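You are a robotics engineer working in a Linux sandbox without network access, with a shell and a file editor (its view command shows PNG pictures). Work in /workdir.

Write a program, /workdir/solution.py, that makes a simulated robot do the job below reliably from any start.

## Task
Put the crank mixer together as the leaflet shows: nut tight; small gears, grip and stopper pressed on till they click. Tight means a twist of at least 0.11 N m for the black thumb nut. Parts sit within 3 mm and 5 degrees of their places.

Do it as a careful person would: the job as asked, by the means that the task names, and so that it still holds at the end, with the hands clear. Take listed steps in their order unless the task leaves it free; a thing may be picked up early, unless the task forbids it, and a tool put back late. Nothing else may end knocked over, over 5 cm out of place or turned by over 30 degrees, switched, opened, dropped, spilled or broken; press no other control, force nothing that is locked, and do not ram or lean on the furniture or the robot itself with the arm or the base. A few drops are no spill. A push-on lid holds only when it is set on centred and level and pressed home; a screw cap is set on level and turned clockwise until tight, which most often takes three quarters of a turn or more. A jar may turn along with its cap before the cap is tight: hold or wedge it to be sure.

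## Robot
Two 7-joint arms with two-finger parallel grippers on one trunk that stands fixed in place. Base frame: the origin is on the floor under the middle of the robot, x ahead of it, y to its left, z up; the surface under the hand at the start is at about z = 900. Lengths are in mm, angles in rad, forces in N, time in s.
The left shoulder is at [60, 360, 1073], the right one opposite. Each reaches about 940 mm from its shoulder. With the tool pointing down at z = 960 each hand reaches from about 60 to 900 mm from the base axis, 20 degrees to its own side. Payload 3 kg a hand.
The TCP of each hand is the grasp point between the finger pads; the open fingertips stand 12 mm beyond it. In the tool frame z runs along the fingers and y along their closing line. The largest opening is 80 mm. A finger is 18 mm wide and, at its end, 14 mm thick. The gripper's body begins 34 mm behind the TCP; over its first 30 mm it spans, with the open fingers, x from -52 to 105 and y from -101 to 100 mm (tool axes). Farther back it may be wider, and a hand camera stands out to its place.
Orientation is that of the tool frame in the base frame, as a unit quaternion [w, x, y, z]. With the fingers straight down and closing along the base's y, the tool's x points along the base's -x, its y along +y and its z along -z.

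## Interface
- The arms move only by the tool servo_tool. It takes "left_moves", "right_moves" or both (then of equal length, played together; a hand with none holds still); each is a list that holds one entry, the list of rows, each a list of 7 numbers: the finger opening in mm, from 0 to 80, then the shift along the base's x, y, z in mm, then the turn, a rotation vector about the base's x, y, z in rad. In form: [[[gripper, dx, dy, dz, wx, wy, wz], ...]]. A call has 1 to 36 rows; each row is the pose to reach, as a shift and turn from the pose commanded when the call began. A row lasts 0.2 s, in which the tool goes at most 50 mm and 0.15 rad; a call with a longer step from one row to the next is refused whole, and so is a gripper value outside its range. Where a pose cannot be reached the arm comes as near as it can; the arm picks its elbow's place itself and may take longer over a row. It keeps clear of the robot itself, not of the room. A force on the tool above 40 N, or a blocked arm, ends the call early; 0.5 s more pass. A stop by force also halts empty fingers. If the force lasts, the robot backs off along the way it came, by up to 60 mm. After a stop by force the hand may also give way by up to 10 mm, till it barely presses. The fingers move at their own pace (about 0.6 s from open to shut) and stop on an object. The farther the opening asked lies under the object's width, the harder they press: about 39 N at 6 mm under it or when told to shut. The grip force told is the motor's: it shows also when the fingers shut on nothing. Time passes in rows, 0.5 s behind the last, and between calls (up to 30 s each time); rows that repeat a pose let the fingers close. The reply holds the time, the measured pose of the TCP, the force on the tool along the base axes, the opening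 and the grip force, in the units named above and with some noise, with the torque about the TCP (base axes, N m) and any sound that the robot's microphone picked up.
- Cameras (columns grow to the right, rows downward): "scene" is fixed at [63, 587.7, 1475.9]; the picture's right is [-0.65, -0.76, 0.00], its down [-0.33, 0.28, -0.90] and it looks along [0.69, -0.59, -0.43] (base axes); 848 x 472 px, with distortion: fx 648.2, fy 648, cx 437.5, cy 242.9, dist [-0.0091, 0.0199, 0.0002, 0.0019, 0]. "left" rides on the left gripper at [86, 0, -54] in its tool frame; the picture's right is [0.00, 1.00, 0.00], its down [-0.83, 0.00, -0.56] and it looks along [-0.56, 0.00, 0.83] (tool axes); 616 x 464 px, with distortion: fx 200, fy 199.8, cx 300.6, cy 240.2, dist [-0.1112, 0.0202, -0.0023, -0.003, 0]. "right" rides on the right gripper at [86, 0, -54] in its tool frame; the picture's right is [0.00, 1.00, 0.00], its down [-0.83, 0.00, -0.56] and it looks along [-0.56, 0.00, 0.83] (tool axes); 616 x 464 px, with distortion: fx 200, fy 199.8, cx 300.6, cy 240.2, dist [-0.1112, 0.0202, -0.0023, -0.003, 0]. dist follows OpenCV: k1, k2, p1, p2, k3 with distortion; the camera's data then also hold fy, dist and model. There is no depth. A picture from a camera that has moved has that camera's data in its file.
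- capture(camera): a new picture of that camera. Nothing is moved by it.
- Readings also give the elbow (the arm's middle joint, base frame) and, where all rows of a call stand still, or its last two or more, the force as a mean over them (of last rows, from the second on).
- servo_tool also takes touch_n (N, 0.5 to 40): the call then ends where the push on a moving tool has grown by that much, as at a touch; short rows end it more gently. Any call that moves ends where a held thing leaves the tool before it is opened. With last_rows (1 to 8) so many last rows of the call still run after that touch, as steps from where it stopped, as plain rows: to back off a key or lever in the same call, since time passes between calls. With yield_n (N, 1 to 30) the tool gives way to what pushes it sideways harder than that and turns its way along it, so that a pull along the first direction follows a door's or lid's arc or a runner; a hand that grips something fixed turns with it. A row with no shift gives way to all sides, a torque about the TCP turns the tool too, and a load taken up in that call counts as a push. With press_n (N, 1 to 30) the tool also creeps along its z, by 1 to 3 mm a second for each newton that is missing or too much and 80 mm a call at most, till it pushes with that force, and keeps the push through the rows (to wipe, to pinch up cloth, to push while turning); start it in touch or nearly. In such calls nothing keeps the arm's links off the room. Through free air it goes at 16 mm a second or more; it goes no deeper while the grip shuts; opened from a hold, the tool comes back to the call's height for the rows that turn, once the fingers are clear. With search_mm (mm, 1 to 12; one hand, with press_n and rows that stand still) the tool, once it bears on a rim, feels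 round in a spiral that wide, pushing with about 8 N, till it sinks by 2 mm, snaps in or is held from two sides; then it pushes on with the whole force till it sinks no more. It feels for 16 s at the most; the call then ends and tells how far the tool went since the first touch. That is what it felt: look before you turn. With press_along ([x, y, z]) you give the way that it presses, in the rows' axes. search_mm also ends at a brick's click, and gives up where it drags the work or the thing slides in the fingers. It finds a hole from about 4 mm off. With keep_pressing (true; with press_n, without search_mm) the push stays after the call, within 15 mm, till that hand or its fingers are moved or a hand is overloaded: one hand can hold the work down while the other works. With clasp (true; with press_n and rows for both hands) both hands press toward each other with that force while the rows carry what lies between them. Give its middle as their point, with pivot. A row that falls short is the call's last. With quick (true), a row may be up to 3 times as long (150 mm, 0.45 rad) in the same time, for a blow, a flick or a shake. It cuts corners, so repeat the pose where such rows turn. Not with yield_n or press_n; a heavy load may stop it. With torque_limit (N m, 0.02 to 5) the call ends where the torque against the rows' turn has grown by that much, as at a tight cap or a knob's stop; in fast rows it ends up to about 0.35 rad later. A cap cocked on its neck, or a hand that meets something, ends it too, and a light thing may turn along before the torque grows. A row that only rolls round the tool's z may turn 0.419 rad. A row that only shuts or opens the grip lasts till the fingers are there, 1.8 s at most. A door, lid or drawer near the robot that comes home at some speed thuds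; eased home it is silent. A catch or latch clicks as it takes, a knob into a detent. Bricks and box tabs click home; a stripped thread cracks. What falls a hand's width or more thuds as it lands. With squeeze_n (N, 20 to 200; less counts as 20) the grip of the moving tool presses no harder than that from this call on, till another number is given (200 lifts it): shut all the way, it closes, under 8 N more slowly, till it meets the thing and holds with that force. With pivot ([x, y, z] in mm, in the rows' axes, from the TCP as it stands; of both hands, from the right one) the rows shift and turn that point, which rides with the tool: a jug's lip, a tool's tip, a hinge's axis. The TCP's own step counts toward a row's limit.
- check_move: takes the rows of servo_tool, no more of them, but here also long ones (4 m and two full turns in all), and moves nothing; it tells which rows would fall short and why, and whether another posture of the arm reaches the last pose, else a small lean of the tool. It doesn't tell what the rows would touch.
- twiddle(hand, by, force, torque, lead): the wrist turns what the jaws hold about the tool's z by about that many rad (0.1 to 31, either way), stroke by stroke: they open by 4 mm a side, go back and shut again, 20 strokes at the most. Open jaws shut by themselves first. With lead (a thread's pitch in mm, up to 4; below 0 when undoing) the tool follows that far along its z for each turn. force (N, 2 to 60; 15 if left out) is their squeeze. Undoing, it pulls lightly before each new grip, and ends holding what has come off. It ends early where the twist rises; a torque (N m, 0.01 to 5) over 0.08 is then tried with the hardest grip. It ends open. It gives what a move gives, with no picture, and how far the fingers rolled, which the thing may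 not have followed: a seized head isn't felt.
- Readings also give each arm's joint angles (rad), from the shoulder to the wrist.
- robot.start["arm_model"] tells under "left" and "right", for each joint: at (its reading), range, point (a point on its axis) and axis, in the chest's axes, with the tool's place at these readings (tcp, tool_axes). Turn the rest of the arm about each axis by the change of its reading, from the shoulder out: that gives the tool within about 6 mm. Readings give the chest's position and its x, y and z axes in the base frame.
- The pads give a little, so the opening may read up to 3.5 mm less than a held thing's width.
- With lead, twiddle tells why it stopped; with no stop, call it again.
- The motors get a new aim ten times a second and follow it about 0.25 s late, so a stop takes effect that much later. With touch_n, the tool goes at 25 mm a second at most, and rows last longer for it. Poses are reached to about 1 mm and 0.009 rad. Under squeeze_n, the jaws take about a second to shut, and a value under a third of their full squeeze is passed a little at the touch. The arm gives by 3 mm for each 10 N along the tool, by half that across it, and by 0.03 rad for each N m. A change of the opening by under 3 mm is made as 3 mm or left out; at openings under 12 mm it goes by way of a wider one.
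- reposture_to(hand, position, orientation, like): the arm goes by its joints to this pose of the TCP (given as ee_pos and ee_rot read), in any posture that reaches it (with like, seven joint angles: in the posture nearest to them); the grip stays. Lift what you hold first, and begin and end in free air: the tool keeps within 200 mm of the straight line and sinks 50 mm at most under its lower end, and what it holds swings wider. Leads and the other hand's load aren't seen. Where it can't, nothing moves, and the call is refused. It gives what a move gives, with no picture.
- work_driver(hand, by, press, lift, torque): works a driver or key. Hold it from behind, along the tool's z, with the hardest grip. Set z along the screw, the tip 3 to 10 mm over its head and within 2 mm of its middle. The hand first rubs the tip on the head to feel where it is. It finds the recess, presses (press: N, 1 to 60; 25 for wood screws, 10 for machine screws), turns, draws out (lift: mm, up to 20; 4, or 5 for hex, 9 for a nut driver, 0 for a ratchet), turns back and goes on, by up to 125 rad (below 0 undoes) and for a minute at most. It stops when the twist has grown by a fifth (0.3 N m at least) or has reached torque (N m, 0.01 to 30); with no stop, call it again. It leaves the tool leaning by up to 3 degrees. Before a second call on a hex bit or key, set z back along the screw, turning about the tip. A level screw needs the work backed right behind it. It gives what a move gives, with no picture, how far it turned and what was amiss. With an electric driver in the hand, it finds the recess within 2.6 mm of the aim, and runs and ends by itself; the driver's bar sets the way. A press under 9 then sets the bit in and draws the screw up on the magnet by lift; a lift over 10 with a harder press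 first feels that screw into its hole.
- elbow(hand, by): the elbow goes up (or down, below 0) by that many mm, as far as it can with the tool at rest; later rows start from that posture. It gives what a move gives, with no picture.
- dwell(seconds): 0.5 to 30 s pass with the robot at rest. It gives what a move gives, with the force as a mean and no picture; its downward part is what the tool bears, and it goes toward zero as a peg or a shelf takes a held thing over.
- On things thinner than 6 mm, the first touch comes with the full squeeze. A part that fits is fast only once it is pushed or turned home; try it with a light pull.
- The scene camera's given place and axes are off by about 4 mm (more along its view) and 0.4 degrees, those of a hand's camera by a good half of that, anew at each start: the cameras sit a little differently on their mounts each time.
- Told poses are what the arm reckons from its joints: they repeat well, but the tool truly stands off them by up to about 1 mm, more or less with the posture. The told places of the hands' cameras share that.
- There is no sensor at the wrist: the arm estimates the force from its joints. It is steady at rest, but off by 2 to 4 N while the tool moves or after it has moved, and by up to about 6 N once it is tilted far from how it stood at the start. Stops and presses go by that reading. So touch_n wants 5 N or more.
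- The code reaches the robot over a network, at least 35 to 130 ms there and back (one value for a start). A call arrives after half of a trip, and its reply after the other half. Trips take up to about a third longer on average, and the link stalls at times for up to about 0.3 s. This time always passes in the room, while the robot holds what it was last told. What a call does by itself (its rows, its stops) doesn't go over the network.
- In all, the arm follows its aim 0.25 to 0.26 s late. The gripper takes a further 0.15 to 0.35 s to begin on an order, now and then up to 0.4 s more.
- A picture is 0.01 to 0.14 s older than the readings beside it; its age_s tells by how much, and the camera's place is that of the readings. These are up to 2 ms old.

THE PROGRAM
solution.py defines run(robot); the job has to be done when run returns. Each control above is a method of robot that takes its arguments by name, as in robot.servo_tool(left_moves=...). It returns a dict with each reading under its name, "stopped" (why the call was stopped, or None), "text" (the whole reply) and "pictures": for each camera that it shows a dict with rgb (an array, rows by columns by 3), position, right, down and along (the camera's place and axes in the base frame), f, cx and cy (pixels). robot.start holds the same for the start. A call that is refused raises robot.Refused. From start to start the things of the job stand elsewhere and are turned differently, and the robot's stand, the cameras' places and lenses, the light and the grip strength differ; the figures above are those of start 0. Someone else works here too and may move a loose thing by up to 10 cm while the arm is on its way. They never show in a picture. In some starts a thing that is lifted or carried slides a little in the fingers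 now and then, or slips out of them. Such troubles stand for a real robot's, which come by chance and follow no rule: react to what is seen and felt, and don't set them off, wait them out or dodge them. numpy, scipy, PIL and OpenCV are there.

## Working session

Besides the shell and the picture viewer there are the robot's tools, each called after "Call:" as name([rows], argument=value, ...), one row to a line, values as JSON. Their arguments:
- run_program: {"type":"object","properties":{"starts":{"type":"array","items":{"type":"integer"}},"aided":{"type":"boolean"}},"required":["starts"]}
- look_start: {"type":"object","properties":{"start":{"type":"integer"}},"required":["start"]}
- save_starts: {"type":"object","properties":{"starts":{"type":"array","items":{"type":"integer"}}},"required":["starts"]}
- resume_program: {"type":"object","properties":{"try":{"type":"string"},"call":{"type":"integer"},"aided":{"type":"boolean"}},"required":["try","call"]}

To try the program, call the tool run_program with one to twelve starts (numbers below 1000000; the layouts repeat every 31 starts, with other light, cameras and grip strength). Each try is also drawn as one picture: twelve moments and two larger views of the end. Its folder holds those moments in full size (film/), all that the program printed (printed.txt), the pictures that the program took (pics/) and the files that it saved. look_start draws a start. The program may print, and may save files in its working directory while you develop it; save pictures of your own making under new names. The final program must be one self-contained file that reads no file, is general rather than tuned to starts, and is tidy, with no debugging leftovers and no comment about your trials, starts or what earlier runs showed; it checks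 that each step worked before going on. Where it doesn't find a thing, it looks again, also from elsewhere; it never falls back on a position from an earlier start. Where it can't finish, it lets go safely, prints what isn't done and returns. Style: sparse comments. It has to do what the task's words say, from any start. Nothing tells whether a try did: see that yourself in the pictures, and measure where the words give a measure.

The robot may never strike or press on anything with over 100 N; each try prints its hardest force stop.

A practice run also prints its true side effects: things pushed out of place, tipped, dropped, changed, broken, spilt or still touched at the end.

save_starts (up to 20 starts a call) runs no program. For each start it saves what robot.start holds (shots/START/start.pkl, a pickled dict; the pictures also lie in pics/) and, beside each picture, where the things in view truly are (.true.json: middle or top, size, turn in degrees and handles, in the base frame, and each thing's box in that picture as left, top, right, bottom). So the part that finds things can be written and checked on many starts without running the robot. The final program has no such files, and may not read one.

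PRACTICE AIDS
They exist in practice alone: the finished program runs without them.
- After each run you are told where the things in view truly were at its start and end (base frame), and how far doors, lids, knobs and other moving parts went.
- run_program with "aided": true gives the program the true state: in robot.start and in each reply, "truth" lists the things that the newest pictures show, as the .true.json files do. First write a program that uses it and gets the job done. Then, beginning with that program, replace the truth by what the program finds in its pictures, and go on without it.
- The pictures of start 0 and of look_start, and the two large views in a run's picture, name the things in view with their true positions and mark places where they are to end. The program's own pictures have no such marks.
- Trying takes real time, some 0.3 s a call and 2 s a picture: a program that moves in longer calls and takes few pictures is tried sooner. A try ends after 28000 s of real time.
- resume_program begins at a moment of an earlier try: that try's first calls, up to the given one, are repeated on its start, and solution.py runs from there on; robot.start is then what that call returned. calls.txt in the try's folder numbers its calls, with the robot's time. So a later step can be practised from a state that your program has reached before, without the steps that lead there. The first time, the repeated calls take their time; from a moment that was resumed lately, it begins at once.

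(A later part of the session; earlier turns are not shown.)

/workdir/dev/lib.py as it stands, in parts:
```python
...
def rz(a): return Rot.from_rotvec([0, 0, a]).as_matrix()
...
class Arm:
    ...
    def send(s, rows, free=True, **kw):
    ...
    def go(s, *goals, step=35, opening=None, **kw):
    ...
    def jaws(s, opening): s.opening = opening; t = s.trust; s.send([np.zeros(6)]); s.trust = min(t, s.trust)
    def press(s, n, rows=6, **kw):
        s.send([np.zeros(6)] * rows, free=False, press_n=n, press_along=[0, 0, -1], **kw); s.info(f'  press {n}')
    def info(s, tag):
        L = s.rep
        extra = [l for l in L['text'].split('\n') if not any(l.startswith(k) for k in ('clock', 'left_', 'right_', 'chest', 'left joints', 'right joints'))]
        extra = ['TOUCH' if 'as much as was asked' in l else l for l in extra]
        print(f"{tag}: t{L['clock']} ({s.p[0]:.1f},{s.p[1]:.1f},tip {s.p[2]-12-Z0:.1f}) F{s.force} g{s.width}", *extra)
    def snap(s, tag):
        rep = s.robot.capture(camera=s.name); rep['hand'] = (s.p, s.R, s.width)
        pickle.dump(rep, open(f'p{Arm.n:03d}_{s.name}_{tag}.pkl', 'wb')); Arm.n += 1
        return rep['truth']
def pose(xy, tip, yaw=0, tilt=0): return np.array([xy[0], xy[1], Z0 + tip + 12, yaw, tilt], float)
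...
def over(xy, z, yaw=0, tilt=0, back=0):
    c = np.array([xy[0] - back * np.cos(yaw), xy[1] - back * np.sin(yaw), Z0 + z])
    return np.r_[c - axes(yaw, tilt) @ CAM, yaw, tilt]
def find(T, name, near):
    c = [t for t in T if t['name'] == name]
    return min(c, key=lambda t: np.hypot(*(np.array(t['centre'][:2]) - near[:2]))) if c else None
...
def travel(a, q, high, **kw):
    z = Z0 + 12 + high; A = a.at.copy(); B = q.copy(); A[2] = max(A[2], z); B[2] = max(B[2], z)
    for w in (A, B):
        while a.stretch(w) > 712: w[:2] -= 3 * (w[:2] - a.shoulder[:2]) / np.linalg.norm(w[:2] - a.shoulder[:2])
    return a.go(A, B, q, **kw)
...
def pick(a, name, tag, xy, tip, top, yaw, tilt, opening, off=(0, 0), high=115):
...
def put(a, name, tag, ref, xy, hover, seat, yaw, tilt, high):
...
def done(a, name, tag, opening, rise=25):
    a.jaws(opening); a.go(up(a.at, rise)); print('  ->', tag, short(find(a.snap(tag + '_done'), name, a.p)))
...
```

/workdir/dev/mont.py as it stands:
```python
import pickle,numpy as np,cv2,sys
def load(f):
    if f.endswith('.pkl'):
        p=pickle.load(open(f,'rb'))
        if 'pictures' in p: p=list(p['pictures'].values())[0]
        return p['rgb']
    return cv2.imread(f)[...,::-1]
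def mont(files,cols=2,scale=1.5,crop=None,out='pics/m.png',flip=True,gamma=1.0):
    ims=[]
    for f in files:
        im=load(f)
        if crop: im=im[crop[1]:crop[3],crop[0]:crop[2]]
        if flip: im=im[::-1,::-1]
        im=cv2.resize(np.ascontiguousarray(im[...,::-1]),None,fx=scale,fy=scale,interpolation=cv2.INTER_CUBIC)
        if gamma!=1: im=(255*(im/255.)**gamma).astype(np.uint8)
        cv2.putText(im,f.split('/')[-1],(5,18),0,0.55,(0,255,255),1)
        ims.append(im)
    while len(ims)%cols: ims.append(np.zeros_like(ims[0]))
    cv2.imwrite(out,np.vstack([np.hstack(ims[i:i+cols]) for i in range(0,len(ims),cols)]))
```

View /workdir/pics/m.png

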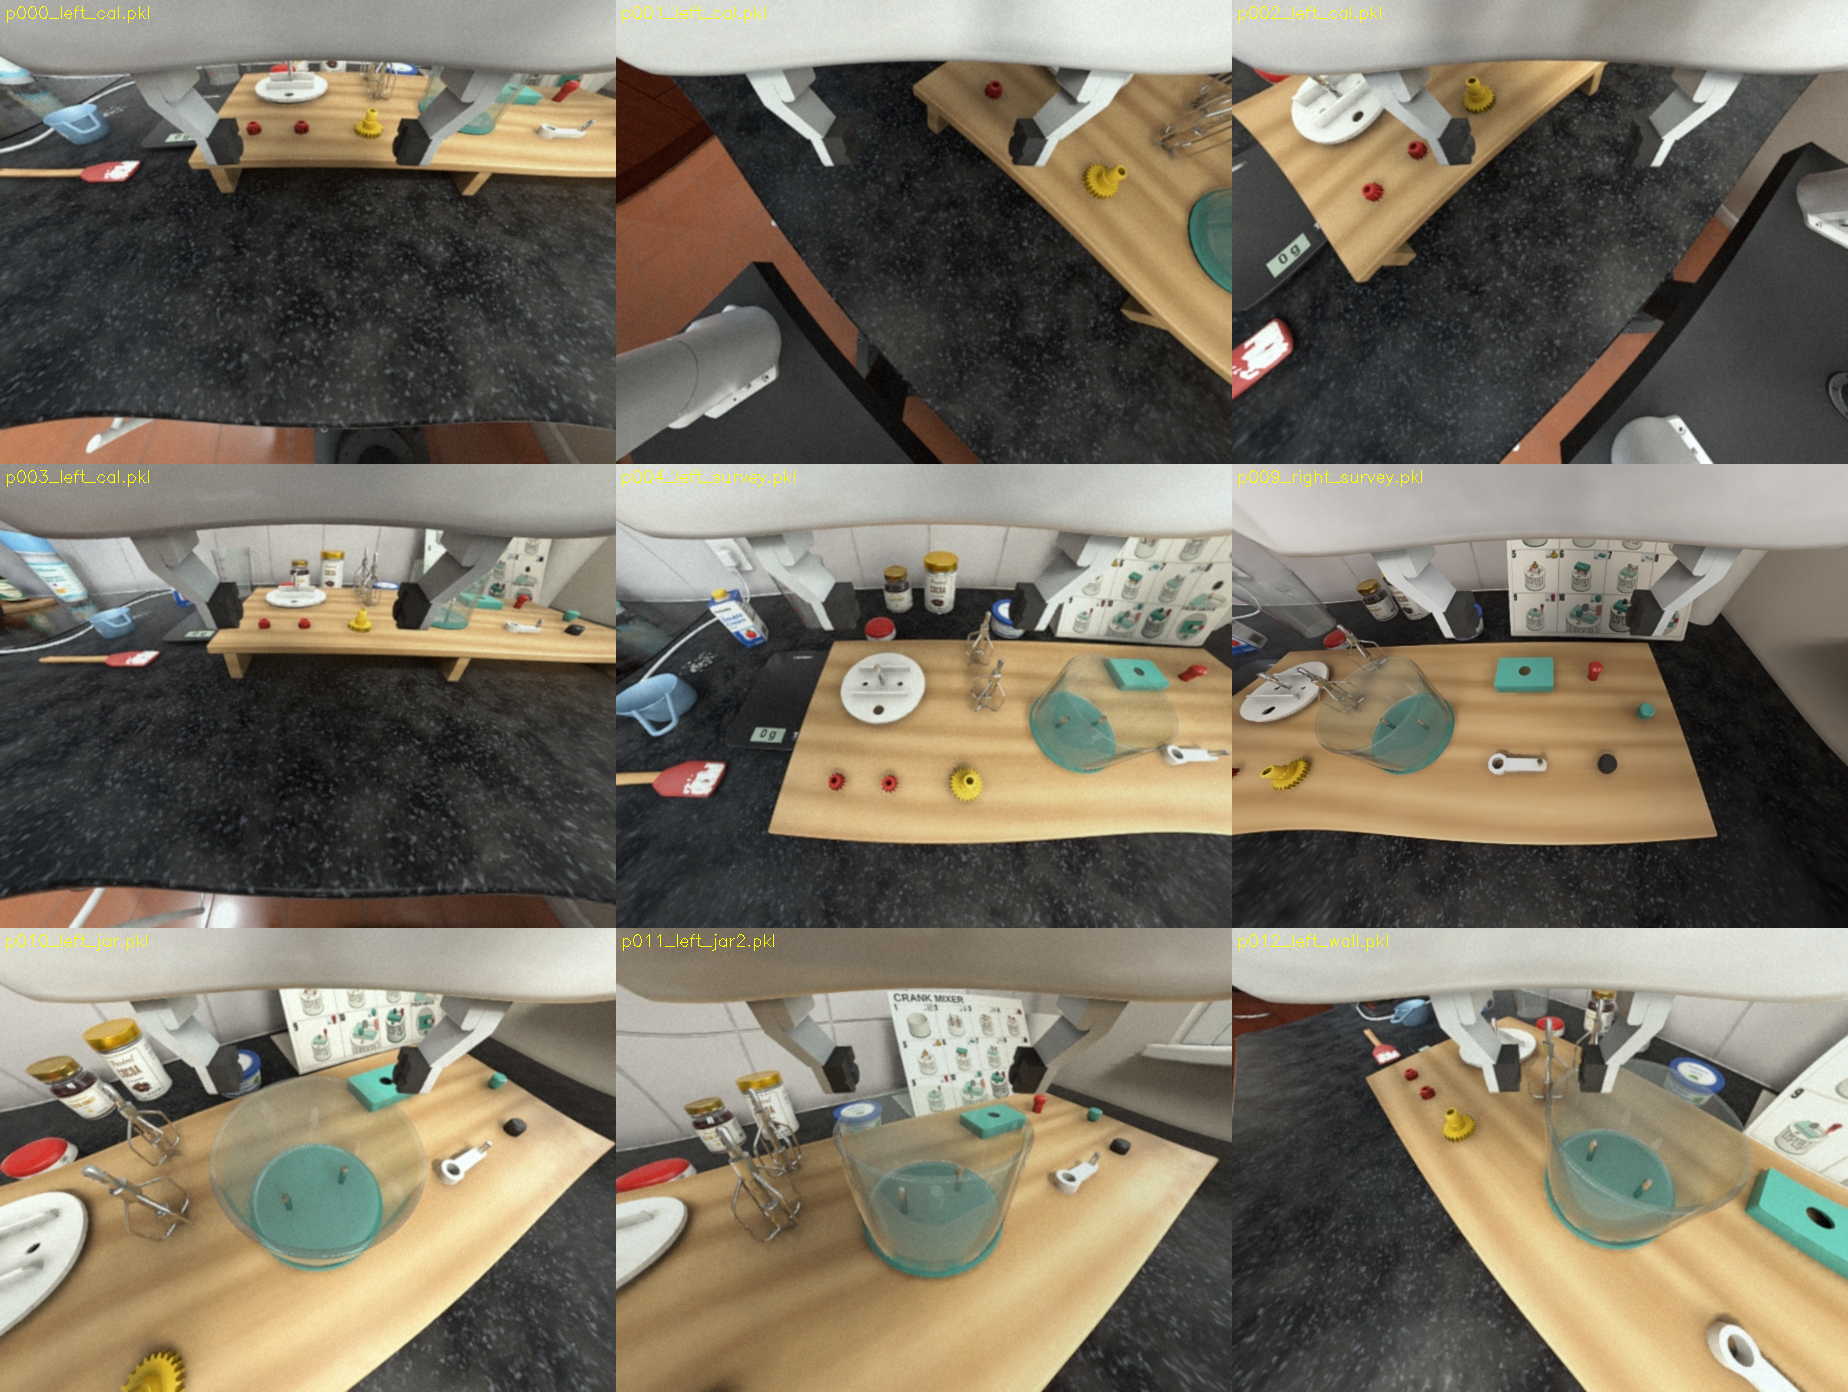

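View /workdir/pics/m2.png

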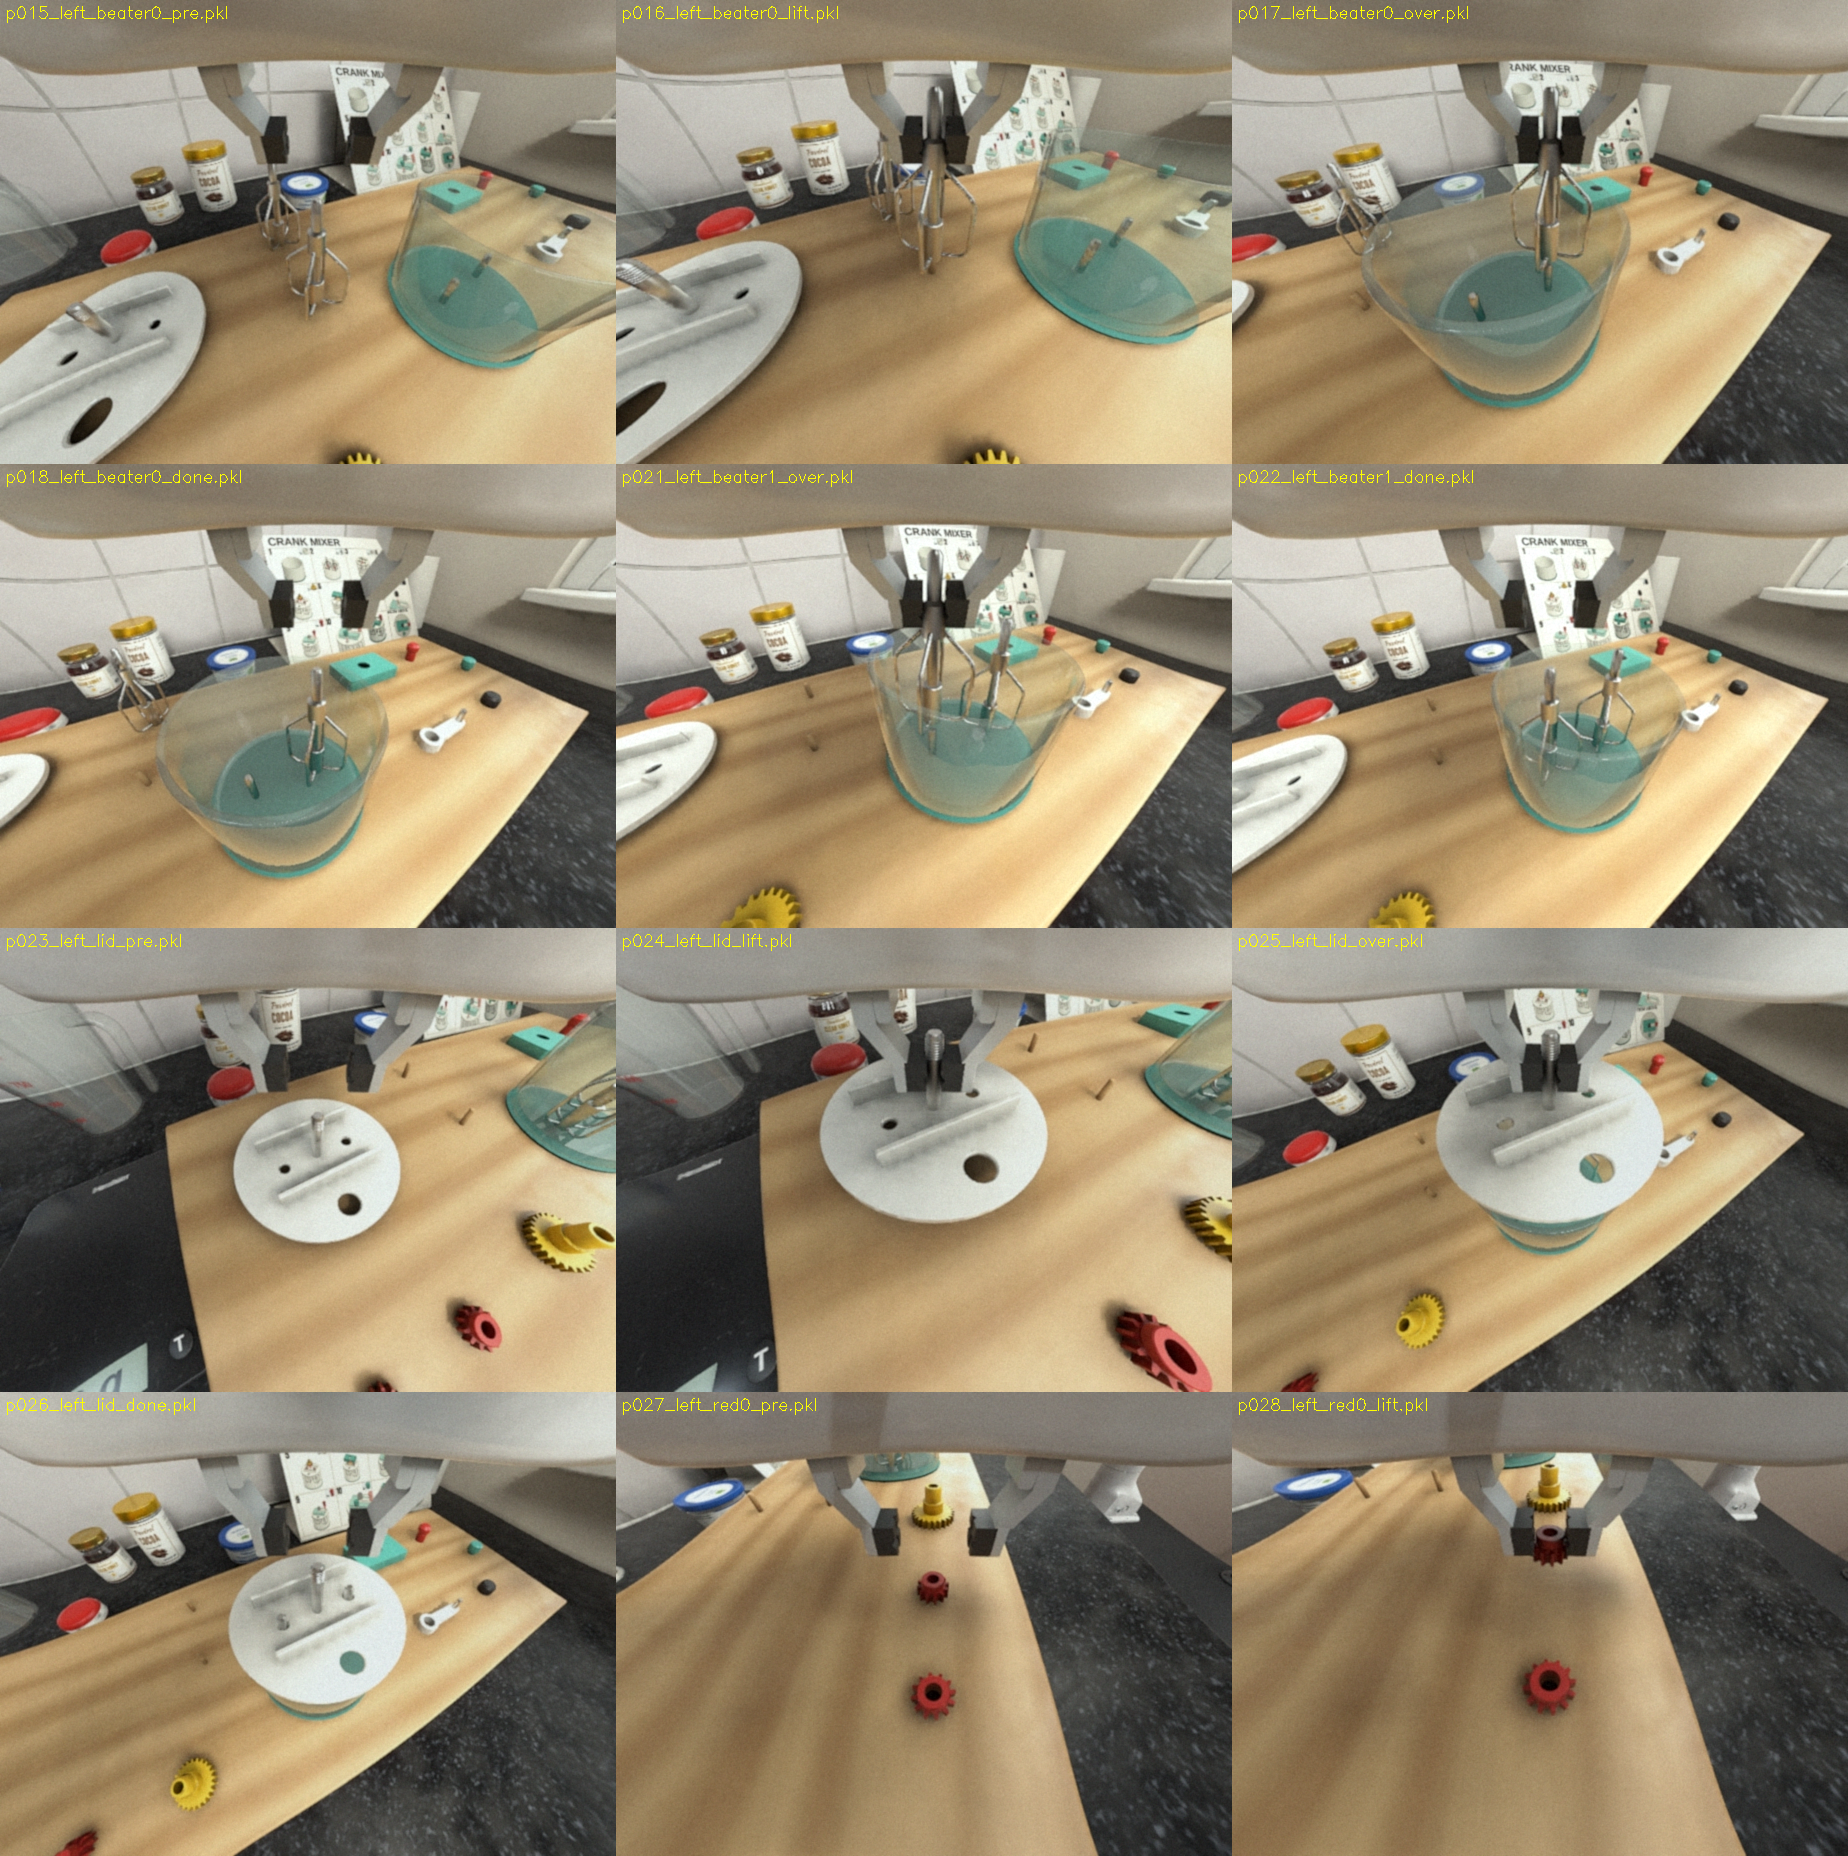

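```bash
cd /workdir; python -c "
import sys;sys.path.insert(0,'dev')
from mont import *
import glob
F=sorted(glob.glob('runs/011_start0/p*.pkl'))
mont([F[i] for i in (29,30,34,36,37,39,40,41,42,43,44,45,46,47,48,49,51,55,56,58,60,62,63,64)],4,1.3,crop=(120,130,500,420),out='pics/m.png')
"
```

```text
(no output)
```

View /workdir/pics/m.png

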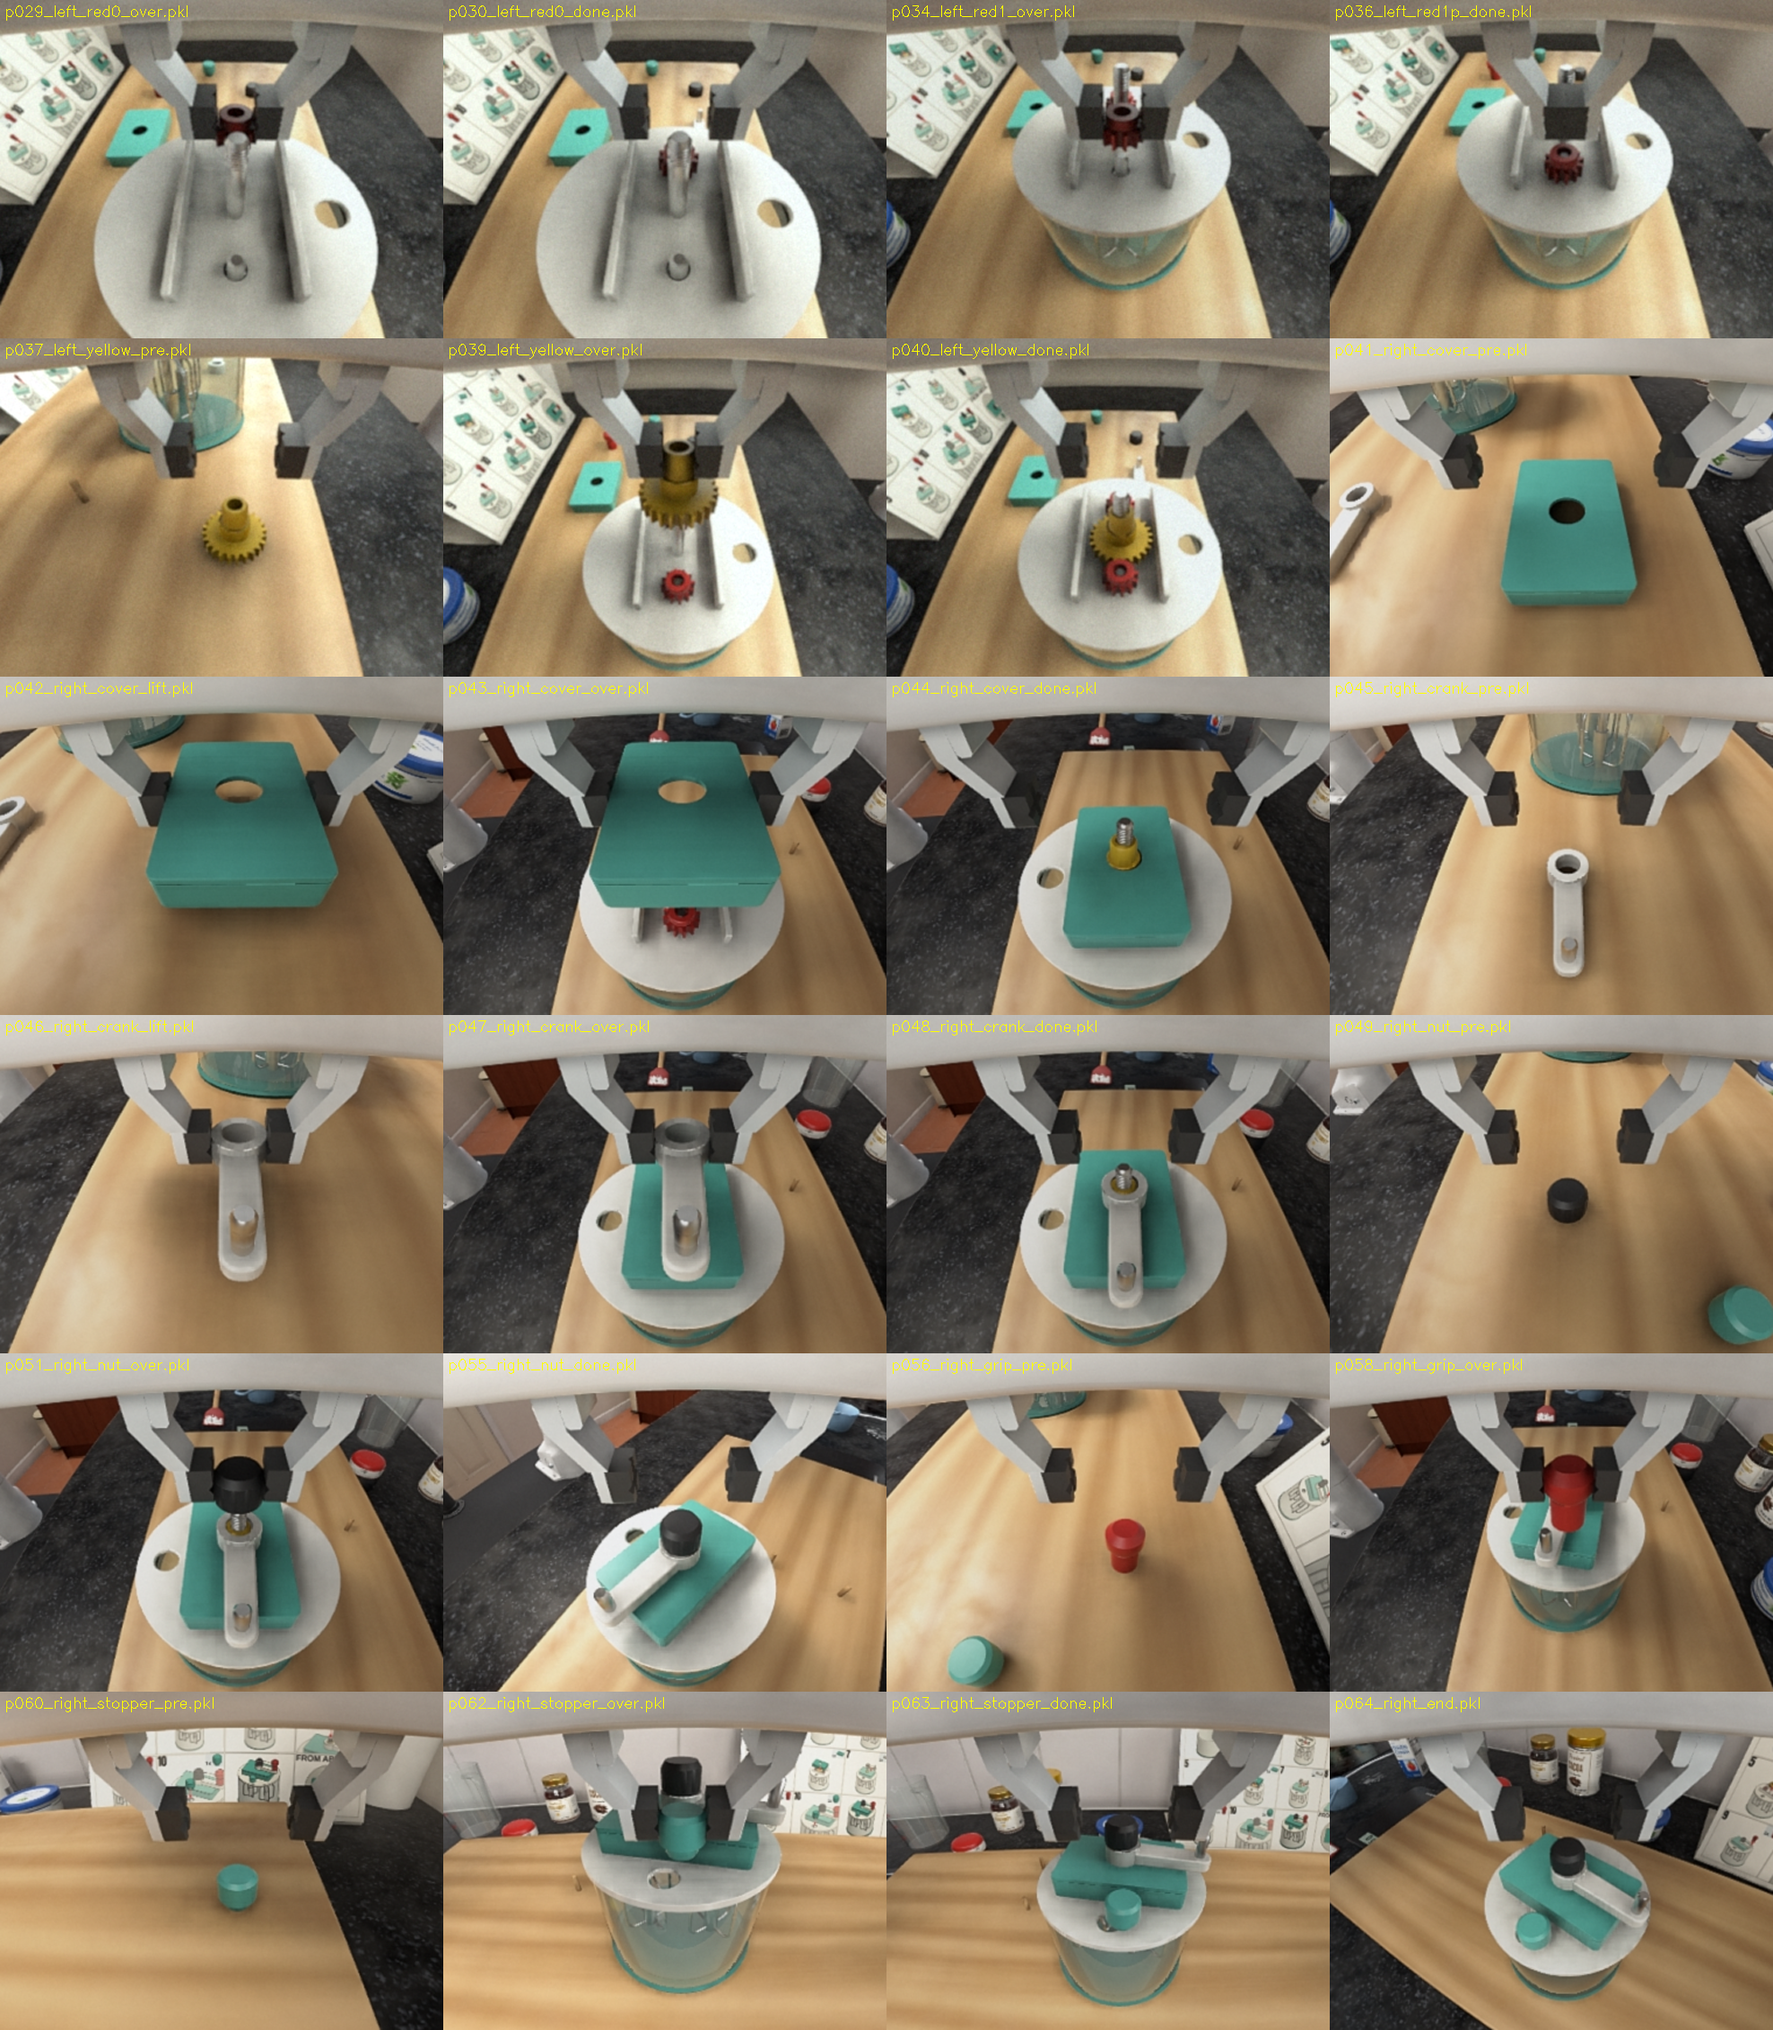

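```bash
cd /workdir; tail -5 runs/012_start0/calls.txt | cut -c1-250; head -3 runs/012_start0/calls.txt | cut -c1-250; python - <<'E'
import pickle
r=pickle.load(open('runs/011_start0/p064_right_end.pkl','rb'))
print(r.keys()); 
for t in r['truth']: print(t)
p=r['pictures']['right']; print({k:v for k,v in p.items() if k!='rgb'})
s=pickle.load(open('shots/0/start.pkl','rb')); print(s.keys()); print(s['arm_model']['right'])
E
```

```text
185 238.2 s capture
186 239.2 s servo_tool
187 240.2 s servo_tool
188 241.1 s servo_tool
189 241.2 s capture
1 1.8 s servo_tool
2 1.8 s capture
3 3.8 s servo_tool
dict_keys(['stopped', 'text', 'taken', 'truth', 'pictures', 'hand'])
{'name': 'mixer jar', 'centre': [692.0, 0.0, 1010.0], 'size': [126.0, 126.0, 92.0], 'yaw': -98.0, 'tilt': 0, 'foot_top_z': [964.0, 1056.0]}
{'name': 'wire beater', 'centre': [696.0, 26.0, 1023.0], 'size': [39.0, 39.0, 99.0], 'yaw': -97.0, 'tilt': 1, 'foot_top_z': [973.0, 1072.0]}
{'name': 'wire beater', 'centre': [688.0, -27.0, 1023.0], 'size': [39.0, 39.0, 99.0], 'yaw': -100.0, 'tilt': 0, 'foot_top_z': [973.0, 1072.0]}
{'name': 'geared lid', 'centre': [692.0, -1.0, 1076.0], 'size': [128.0, 128.0, 54.0], 'yaw': -99.0, 'tilt': 0, 'foot_top_z': [1049.0, 1103.0]}
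{'name': 'large yellow gear', 'centre': [692.0, -2.0, 1076.0], 'size': [35.0, 35.0, 30.0], 'yaw': -100.0, 'tilt': 0, 'foot_top_z': [1061.0, 1091.0]}
{'name': 'gear cover', 'centre': [693.0, -2.0, 1070.0], 'size': [90.0, 58.0, 17.0], 'yaw': -99.0, 'tilt': 0, 'foot_top_z': [1061.0, 1078.0]}
{'name': 'white crank', 'centre': [688.0, -26.0, 1091.0], 'size': [72.0, 24.0, 25.0], 'yaw': -100.0, 'tilt': 1, 'foot_top_z': [1078.0, 1104.0]}
{'name': 'small red gear', 'centre': [696.0, 26.0, 1068.0], 'size': [17.0, 17.0, 13.0], 'yaw': -99.0, 'tilt': 1, 'foot_top_z': [1062.0, 1075.0]}
{'name': 'small red gear', 'centre': [688.0, -28.0, 1068.0], 'size': [17.0, 17.0, 13.0], 'yaw': -100.0, 'tilt': 0, 'foot_top_z': [1062.0, 1075.0]}
{'name': 'black thumb nut', 'centre': [692.0, -1.0, 1100.0], 'size': [22.0, 22.0, 16.0], 'yaw': -100.0, 'tilt': 0, 'foot_top_z': [1092.0, 1108.0]}
{'name': 'red crank grip', 'centre': [517.0, -262.0, 910.0], 'size': [22.0, 22.0, 32.0], 'yaw': 136.0, 'tilt': 83, 'foot_top_z': [894.0, 927.0]}
{'name': 'teal stopper', 'centre': [647.0, -2.0, 1071.0], 'size': [21.0, 21.0, 21.0], 'yaw': -90.0, 'tilt': 0, 'foot_top_z': [1061.0, 1082.0]}
{'name': 'pastry board', 'centre': [735.0, -10.0, 942.0], 'size': [780.0, 310.0, 84.0], 'yaw': -90.0, 'tilt': 0, 'foot_top_z': [900.0, 984.0]}
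{'name': 'kitchen scale tare button', 'centre': [714.0, 415.0, 919.0], 'handles': [[714.0, 415.0, 921.0]], 'moves': 'slides', 'axis': [0.0, 0.0, -1.0], 'now': -0.0, 'shut_open': [0.0, 2.0]}
{'name': 'lid', 'centre': [1010.0, 0.0, 944.0], 'size': [100.0, 100.0, 10.0], 'yaw': -82.0, 'tilt': 0, 'foot_top_z': [939.0, 949.0]}
{'name': 'cream cheese tub', 'centre': [1010.0, 0.0, 923.0], 'size': [92.0, 92.0, 45.0], 'yaw': -82.0, 'tilt': 0, 'foot_top_z': [900.0, 945.0]}
{'position': array([ 596. ,  -53.7, 1204.8]), 'right': array([-4.811e-01,  8.766e-01, -6.000e-04]), 'down': array([0.724 , 0.3978, 0.5635]), 'along': array([ 0.4943,  0.2707, -0.826 ]), 'f': 200.0, 'cx': 300.6, 'cy': 240.2, 'fy': 199.8, 'dist': array([-0.1112,  0.0202, -0.0023, -0.003 ,  0.    ]), 'model': 'radial', 'age_s': 0.018}
dict_keys(['stopped', 'text', 'clock', 'left_ee_pos', 'left_ee_rot', 'left_wrist_force', 'left_moment', 'left_gripper_width', 'left_grip_force', 'left_joint angles', 'left_elbow', 'right_ee_pos', 'right_ee_rot', 'right_wrist_force', 'right_moment', 'right_gripper_width', 'right_grip_force', 'right_joint angles', 'right_elbow', 'chest position', 'chest axes', 'pictures', 'arm_model'])
{'at': [0.14696, -0.05777, 0.10018, 1.7113, 0.00576, 1.48737, 0.24662], 'range': [[-2.86234, 2.86234], [-1.72788, 1.72788], [-2.86234, 2.86234], [0.10472, 3.03687], [-2.86234, 2.86234], [-0.57596, 3.12414], [-3.64774, 2.07694]], 'point': [[60.0, -360.0, 0.0], [60.0, -360.0, 0.0], [42.0, -362.7, 315.5], [121.8, -342.5, 320.2], [499.4, -247.0, 370.6], [499.4, -247.0, 370.6], [584.8, -225.5, 263.6]], 'axis': [[0.0, 0.0, 1.0], [-0.1464, 0.9892, 0.0], [-0.0571, -0.0085, 0.9983], [-0.2445, 0.9696, -0.0058], [0.9664, 0.2432, -0.083], [-0.244, 0.9698, 0.0], [0.0004, 0.0001, -1.0]], 'slides': [False, False, False,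 False, False, False, False], 'tcp': [584.9, -225.5, 163.6], 'tool_axes': [[-1.0, 0.0001, -0.0004], [0.0001, 1.0, 0.0001], [0.0004, 0.0001, -1.0]]}
```

```bash
cd /workdir; cp dev/lib.py solution.py; cat >> solution.py <<'E'
def short(t): return t and (t['centre'], t.get('yaw', 0) + 90, t.get('tilt'), [z - Z0 for z in t.get('foot_top_z', [])])
def yawof(a): return np.arctan2(-a.R[0, 1], a.R[1, 1])
def roll(a, by, rate, free=True, still=0, **kw):
    n = int(np.ceil(abs(by) / rate)); y0 = yawof(a)
    rep = a.send([np.array([0, 0, 0, 0, 0, by * min(i + 1, n) / n]) for i in range(n + still)], free=free, **kw)
    a.at[3] += by if not rep['stopped'] else -((y0 - yawof(a) + 0.05) % (2 * np.pi) - 0.05)
    return rep
def st(a, tag, names=('black thumb nut', 'white crank', 'mixer jar', 'geared lid')):
    T = a.snap(tag); print('   ', [(t['name'][-5:], short(t)) for t in T if t['name'] in names]); return T
def regrip(a, J, yaw=4.0):
    z = a.p[2]; a.jaws(34); roll(a, yaw - a.at[3], 0.41); a.go(pose(J, z - 12 - Z0, yaw)); a.jaws(0)
def run(robot):
    robot.start.update(robot.servo_tool(right_moves=[[[0, 0, 0, 0, 0, 0, 0]]]))
    a = Arm(robot, 'right'); a.opening = 0; J = np.array([693., 0]); total = 12.36
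    for k in range(12):
        print('dwell', k % 3 + 0.5, robot.dwell(seconds=k % 3 + 0.5)['right_moment']) if k < 6 else None
    for by in (a.at[3] + 1.3, 5.3, 5.3, 5.3, 2.2):
        roll(a, -by, 0.41, free=False, press_n=4); total += by; a.info(f'stroke {total:.2f} M{a.rep["right_moment"]}')
        regrip(a, J)
    st(a, 'spun'); a.press(20); hi = 0
    for k in range(26):
        rep = roll(a, -0.2, 0.2, free=False, still=6, press_n=20); total += 0.2; M = rep['right_moment'][2]
        a.info(f'turn {total:.2f} yaw {yawof(a):.3f} M{rep["right_moment"]}')
        if k % 4 == 3 or M > 0.12: st(a, 'turn')
        hi = hi + 1 if M > 0.15 else 0
        if hi >= 2 or M > 0.3 or 'crack' in rep['text']: break
    for k in range(3): print('dwell', robot.dwell(seconds=2)['right_moment'])
    a.jaws(34); a.send([[0, 0, 20, 0, 0, 0], [0, 0, 40, 0, 0, 0]], free=False); a.go(pose(J, 170, Q))
    T = st(a, 'after'); t = find(T, 'geared lid', J); J = np.array(t['centre'][:2]); jy = np.radians(t['yaw'] + 90)
    J0 = np.array([710., -10])
    n = 'red crank grip'; ref = pick(a, n, 'grip', J0 + (95, -270), 17, 32, Q, 0, 45, high=155)
    travel(a, pose(J + [0, -52], 17 + 148, Q), 165, step=30); t = find(st(a, 'pin'), 'white crank', J); cy = np.radians(t['yaw'] + 90)
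    pin = np.array(t['centre'][:2]) + (rz(cy) @ [0, -28, 0])[:2]
    put(a, n, 'grip', ref, pin, 17 + 148, 17 + 120, Q, 0, 165)
    for f in (10, 14, 18, 22, 28):
        a.press(f)
        if 'heard' in a.rep['text']: break
    st(a, 'grip', (n, 'white crank', 'mixer jar'))
    a.send([[0, 0, 0.3 * f, 0, 0, 0]], free=False); a.info('eased')
    for d in (3, 6, 0):
        a.go(np.r_[pin[0] + d, pin[1], a.at[2], Q, 0], step=1.5); a.info(f'swing {d}'); st(a, 'swing', (n, 'white crank', 'mixer jar', 'geared lid', 'black thumb nut'))
    done(a, n, 'grip', 40, 40)
    n = 'teal stopper'; ref = pick(a, n, 'stopper', J0 + (25, -335), 10, 21, 0, 0.2, 45, high=170)
    t = find(T, 'geared lid', J)
    put(a, n, 'stopper', ref, J + (rz(jy) @ [-45, 0, 0])[:2], 10 + 112, 10 + 88, jy, 0.2, 170)
    for f in (10, 14, 18, 22, 28):
        a.press(f)
        if 'heard' in a.rep['text']: break
    done(a, n, 'stopper', 40, 80)
    a.go(over(J, 240, 0.5, 0, back=110)); print([(t['name'], short(t)) for t in a.snap('end')])
    travel(a, pose(J, 131, 1.2), 175, opening=34); a.jaws(0); a.press(25); total = 0
    for k in range(16):
        rep = roll(a, -0.1, 0.1, free=False, still=6, press_n=25); total += 0.1
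        a.info(f'more {total:.2f} yaw {yawof(a):.3f} M{rep["right_moment"]}')
        if k % 3 == 2: st(a, 'more')
        if 'crack' in rep['text'] or total > 0.9 and k % 3 == 2: break
    st(a, 'more')
E
```

```text
(no output)
```

Call:
resume_program(try="runs/012_start0", call=188, aided=true)

```text
start 0: the program ran to its end; ended at 445 s after 134 calls; force stops 0; side effects: mixer crank is still touched; mixer nut is still touched; picture: runs/013_start0/film.png
truly, at the start (base frame, mm): mixer jar middle [710.0, -10.0, 1010.0], turned -90.0 degrees; wire beater middle [835.0, 115.0, 1013.0], turned -90.0 degrees; wire beater middle [750.0, 115.0, 1013.0], turned -90.0 degrees; geared lid middle [780.0, 265.0, 991.0], turned -90.0 degrees; large yellow gear middle [640.0, 150.0, 979.0], turned -90.0 degrees; gear cover middle [805.0, -170.0, 973.0], turned -90.0 degrees; white crank middle [665.0, -169.0, 976.0], turned -90.0 degrees; small red gear middle [640.0, 305.0, 970.0], turned -90.0 degrees; small red gear middle [640.0, 240.0, 970.0], turned -90.0 degrees; black thumb nut middle [665.0, -280.0, 972.0], turned -90.0 degrees; red crank grip middle [805.0, -280.0, 980.0], turned -90.0 degrees; teal stopper middle [735.0, -345.0, 974.0], turned -90.0 degrees; pastry board middle [735.0, -10.0, 942.0], turned -90.0 degrees; kitchen scale tare button middle [714.0, 415.0, 919.0], slid to -0.0 (shut 0.0, open 2.0)
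truly, at the end (base frame, mm): mixer jar middle [693.0, 0.0, 1010.0], turned -91.0 degrees; wire beater middle [694.0, 27.0, 1023.0], turned -92.0 degrees; wire beater middle [691.0, -26.0, 1023.0], turned -91.0 degrees; geared lid middle [693.0, 1.0, 1076.0], turned -97.0 degrees; gear cover middle [693.0, 1.0, 1070.0], turned -98.0 degrees; white crank middle [683.0, -21.0, 1091.0], turned -112.0 degrees; black thumb nut middle [693.0, 1.0, 1100.0], turned 42.0 degrees; red crank grip middle [672.0, -47.0, 1104.0], turned -110.0 degrees; teal stopper middle [648.0, 7.0, 1065.0], turned -97.0 degrees; pastry board middle [735.0, -10.0, 942.0], turned -90.0 degrees; lid middle [1010.0, 0.0, 944.0], turned -82.0 degrees; cream cheese tub middle [1010.0, 0.0, 923.0], turned -82.0 degrees; kitchen scale tare button middle [714.0, 415.0, 919.0], slid to -0.0 (shut 0.0, open 2.0); dial middle [940.0, 300.0, 948.0], turned to 0.0 degrees (shut 0.0, open 355.0); kitchen timer middle [940.0, 300.0, 917.0], turned -90.0 degrees; lid middle [1100.0, 170.0, 1020.0], turned -100.0 degrees
truly, parts that move: kitchen scale tare button slides from 0 (shut) to 2 (open) mm: -0 at the start, -0 to -0 on the way, -0 at the end; dial turns from 0 (shut) to 355 (open) degrees: 0 at the start, 0 to 0 on the way, 0 at the end
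, ('cream cheese tub', ([1010.0, 0.0, 923.0], 8.0, 0, [-64.0, -19.0]))]
  press 25: t421.0 (693.3,0.9,tip 130.8) F[-3.2 -1.4 24.4] g21.0
more 0.10 yaw 1.094 M[0.22, -0.18, -0.04]: t422.9 (693.3,1.0,tip 129.2) F[-3.4 -3.  24.4] g20.7
more 0.20 yaw 1.003 M[-0.03, 0.02, 0.27]: t424.9 (693.3,1.2,tip 128.6) F[-2.3 -2.4 26.2] g20.8
more 0.30 yaw 0.904 M[0.16, 0.08, 0.34]: t426.9 (693.5,1.4,tip 127.7) F[ 0.8 -0.3 24.1] g21.0
    [('r jar', ([693.0, 0.0, 1010.0], -1.0, 0, [0.0, 92.0])), ('d lid', ([693.0, 1.0, 1076.0], -5.0, 0, [85.0, 139.0])), ('crank', ([691.0, -24.0, 1091.0], -3.0, 0, [115.0, 140.0])), ('b nut', ([693.0, 1.0, 1100.0], 133.0, 0, [128.0, 144.0]))]
more 0.40 yaw 0.806 M[0.3, 0.05, 0.44]: t428.9 (693.4,1.2,tip 127.4) F[ 0.1 -1.  25.5] g21.2
more 0.50 yaw 0.709 M[0.11, -0.03, 0.46]: t430.8 (693.1,0.9,tip 127.4) F[-3.4 -2.7 25.8] g21.2
more 0.60 yaw 0.605 M[-0.09, -0.09, 0.12]: t432.8 (693.8,1.4,tip 127.4) F[-0.6  1.4 25. ] g21.0
    [('r jar', ([693.0, 0.0, 1010.0], -1.0, 0, [0.0, 92.0])), ('d lid', ([693.0, 1.0, 1076.0], -6.0, 0, [85.0, 139.0])), ('crank', ([690.0, -23.0, 1091.0], -6.0, 0, [115.0, 140.0])), ('b nut', ([693.0, 1.0, 1100.0], 133.0, 0, [128.0, 144.0]))]
more 0.70 yaw 0.504 M[0.03, -0.15, 0.34]: t434.8 (694.0,1.5,tip 127.4) F[-1.2  0.2 24.7] g20.9
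more 0.80 yaw 0.409 M[-0.15, -0.23, 0.54]: t436.7 (694.1,1.7,tip 127.5) F[ 1.5 -0.7 24.4] g20.9
more 0.90 yaw 0.309 M[0.02, -0.04, 0.4]: t438.7 (694.6,1.8,tip 127.5) F[ 4.1  1.4 25.1] g21.2
    [('r jar', ([693.0, 0.0, 1010.0], -1.0, 0, [0.0, 92.0])), ('d lid', ([693.0, 1.0, 1076.0], -7.0, 0, [85.0, 139.0])), ('crank', ([687.0, -23.0, 1091.0], -13.0, 0, [115.0, 140.0])), ('b nut', ([693.0, 1.0, 1100.0], 132.0, 0, [128.0, 144.0]))]
more 1.00 yaw 0.204 M[-0.22, -0.18, 0.3]: t440.7 (694.8,1.5,tip 127.4) F[ 4.8  1.2 25.1] g21.3
more 1.10 yaw 0.106 M[-0.09, -0.09, 0.3]: t442.6 (694.9,1.3,tip 127.4) F[ 1.2 -1.  25.6] g21.2
more 1.20 yaw 0.004 M[-0.05, -0.08, 0.35]: t444.6 (694.9,1.0,tip 127.5) F[ 3.5 -1.4 26.1] g20.9
    [('r jar', ([693.0, 0.0, 1010.0], -1.0, 0, [0.0, 92.0])), ('d lid', ([693.0, 1.0, 1076.0], -7.0, 0, [85.0, 139.0])), ('crank', ([683.0, -21.0, 1091.0], -22.0, 0, [115.0, 140.0])), ('b nut', ([693.0, 1.0, 1100.0], 132.0, 0, [128.0, 144.0]))]
    [('r jar', ([693.0, 0.0, 1010.0], -1.0, 0, [0.0, 92.0])), ('d lid', ([693.0, 1.0, 1076.0], -7.0, 0, [85.0, 139.0])), ('crank', ([683.0, -21.0, 1091.0], -22.0, 0, [115.0, 140.0])), ('b nut', ([693.0, 1.0, 1100.0], 132.0, 0, [128.0, 144.0]))]
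```

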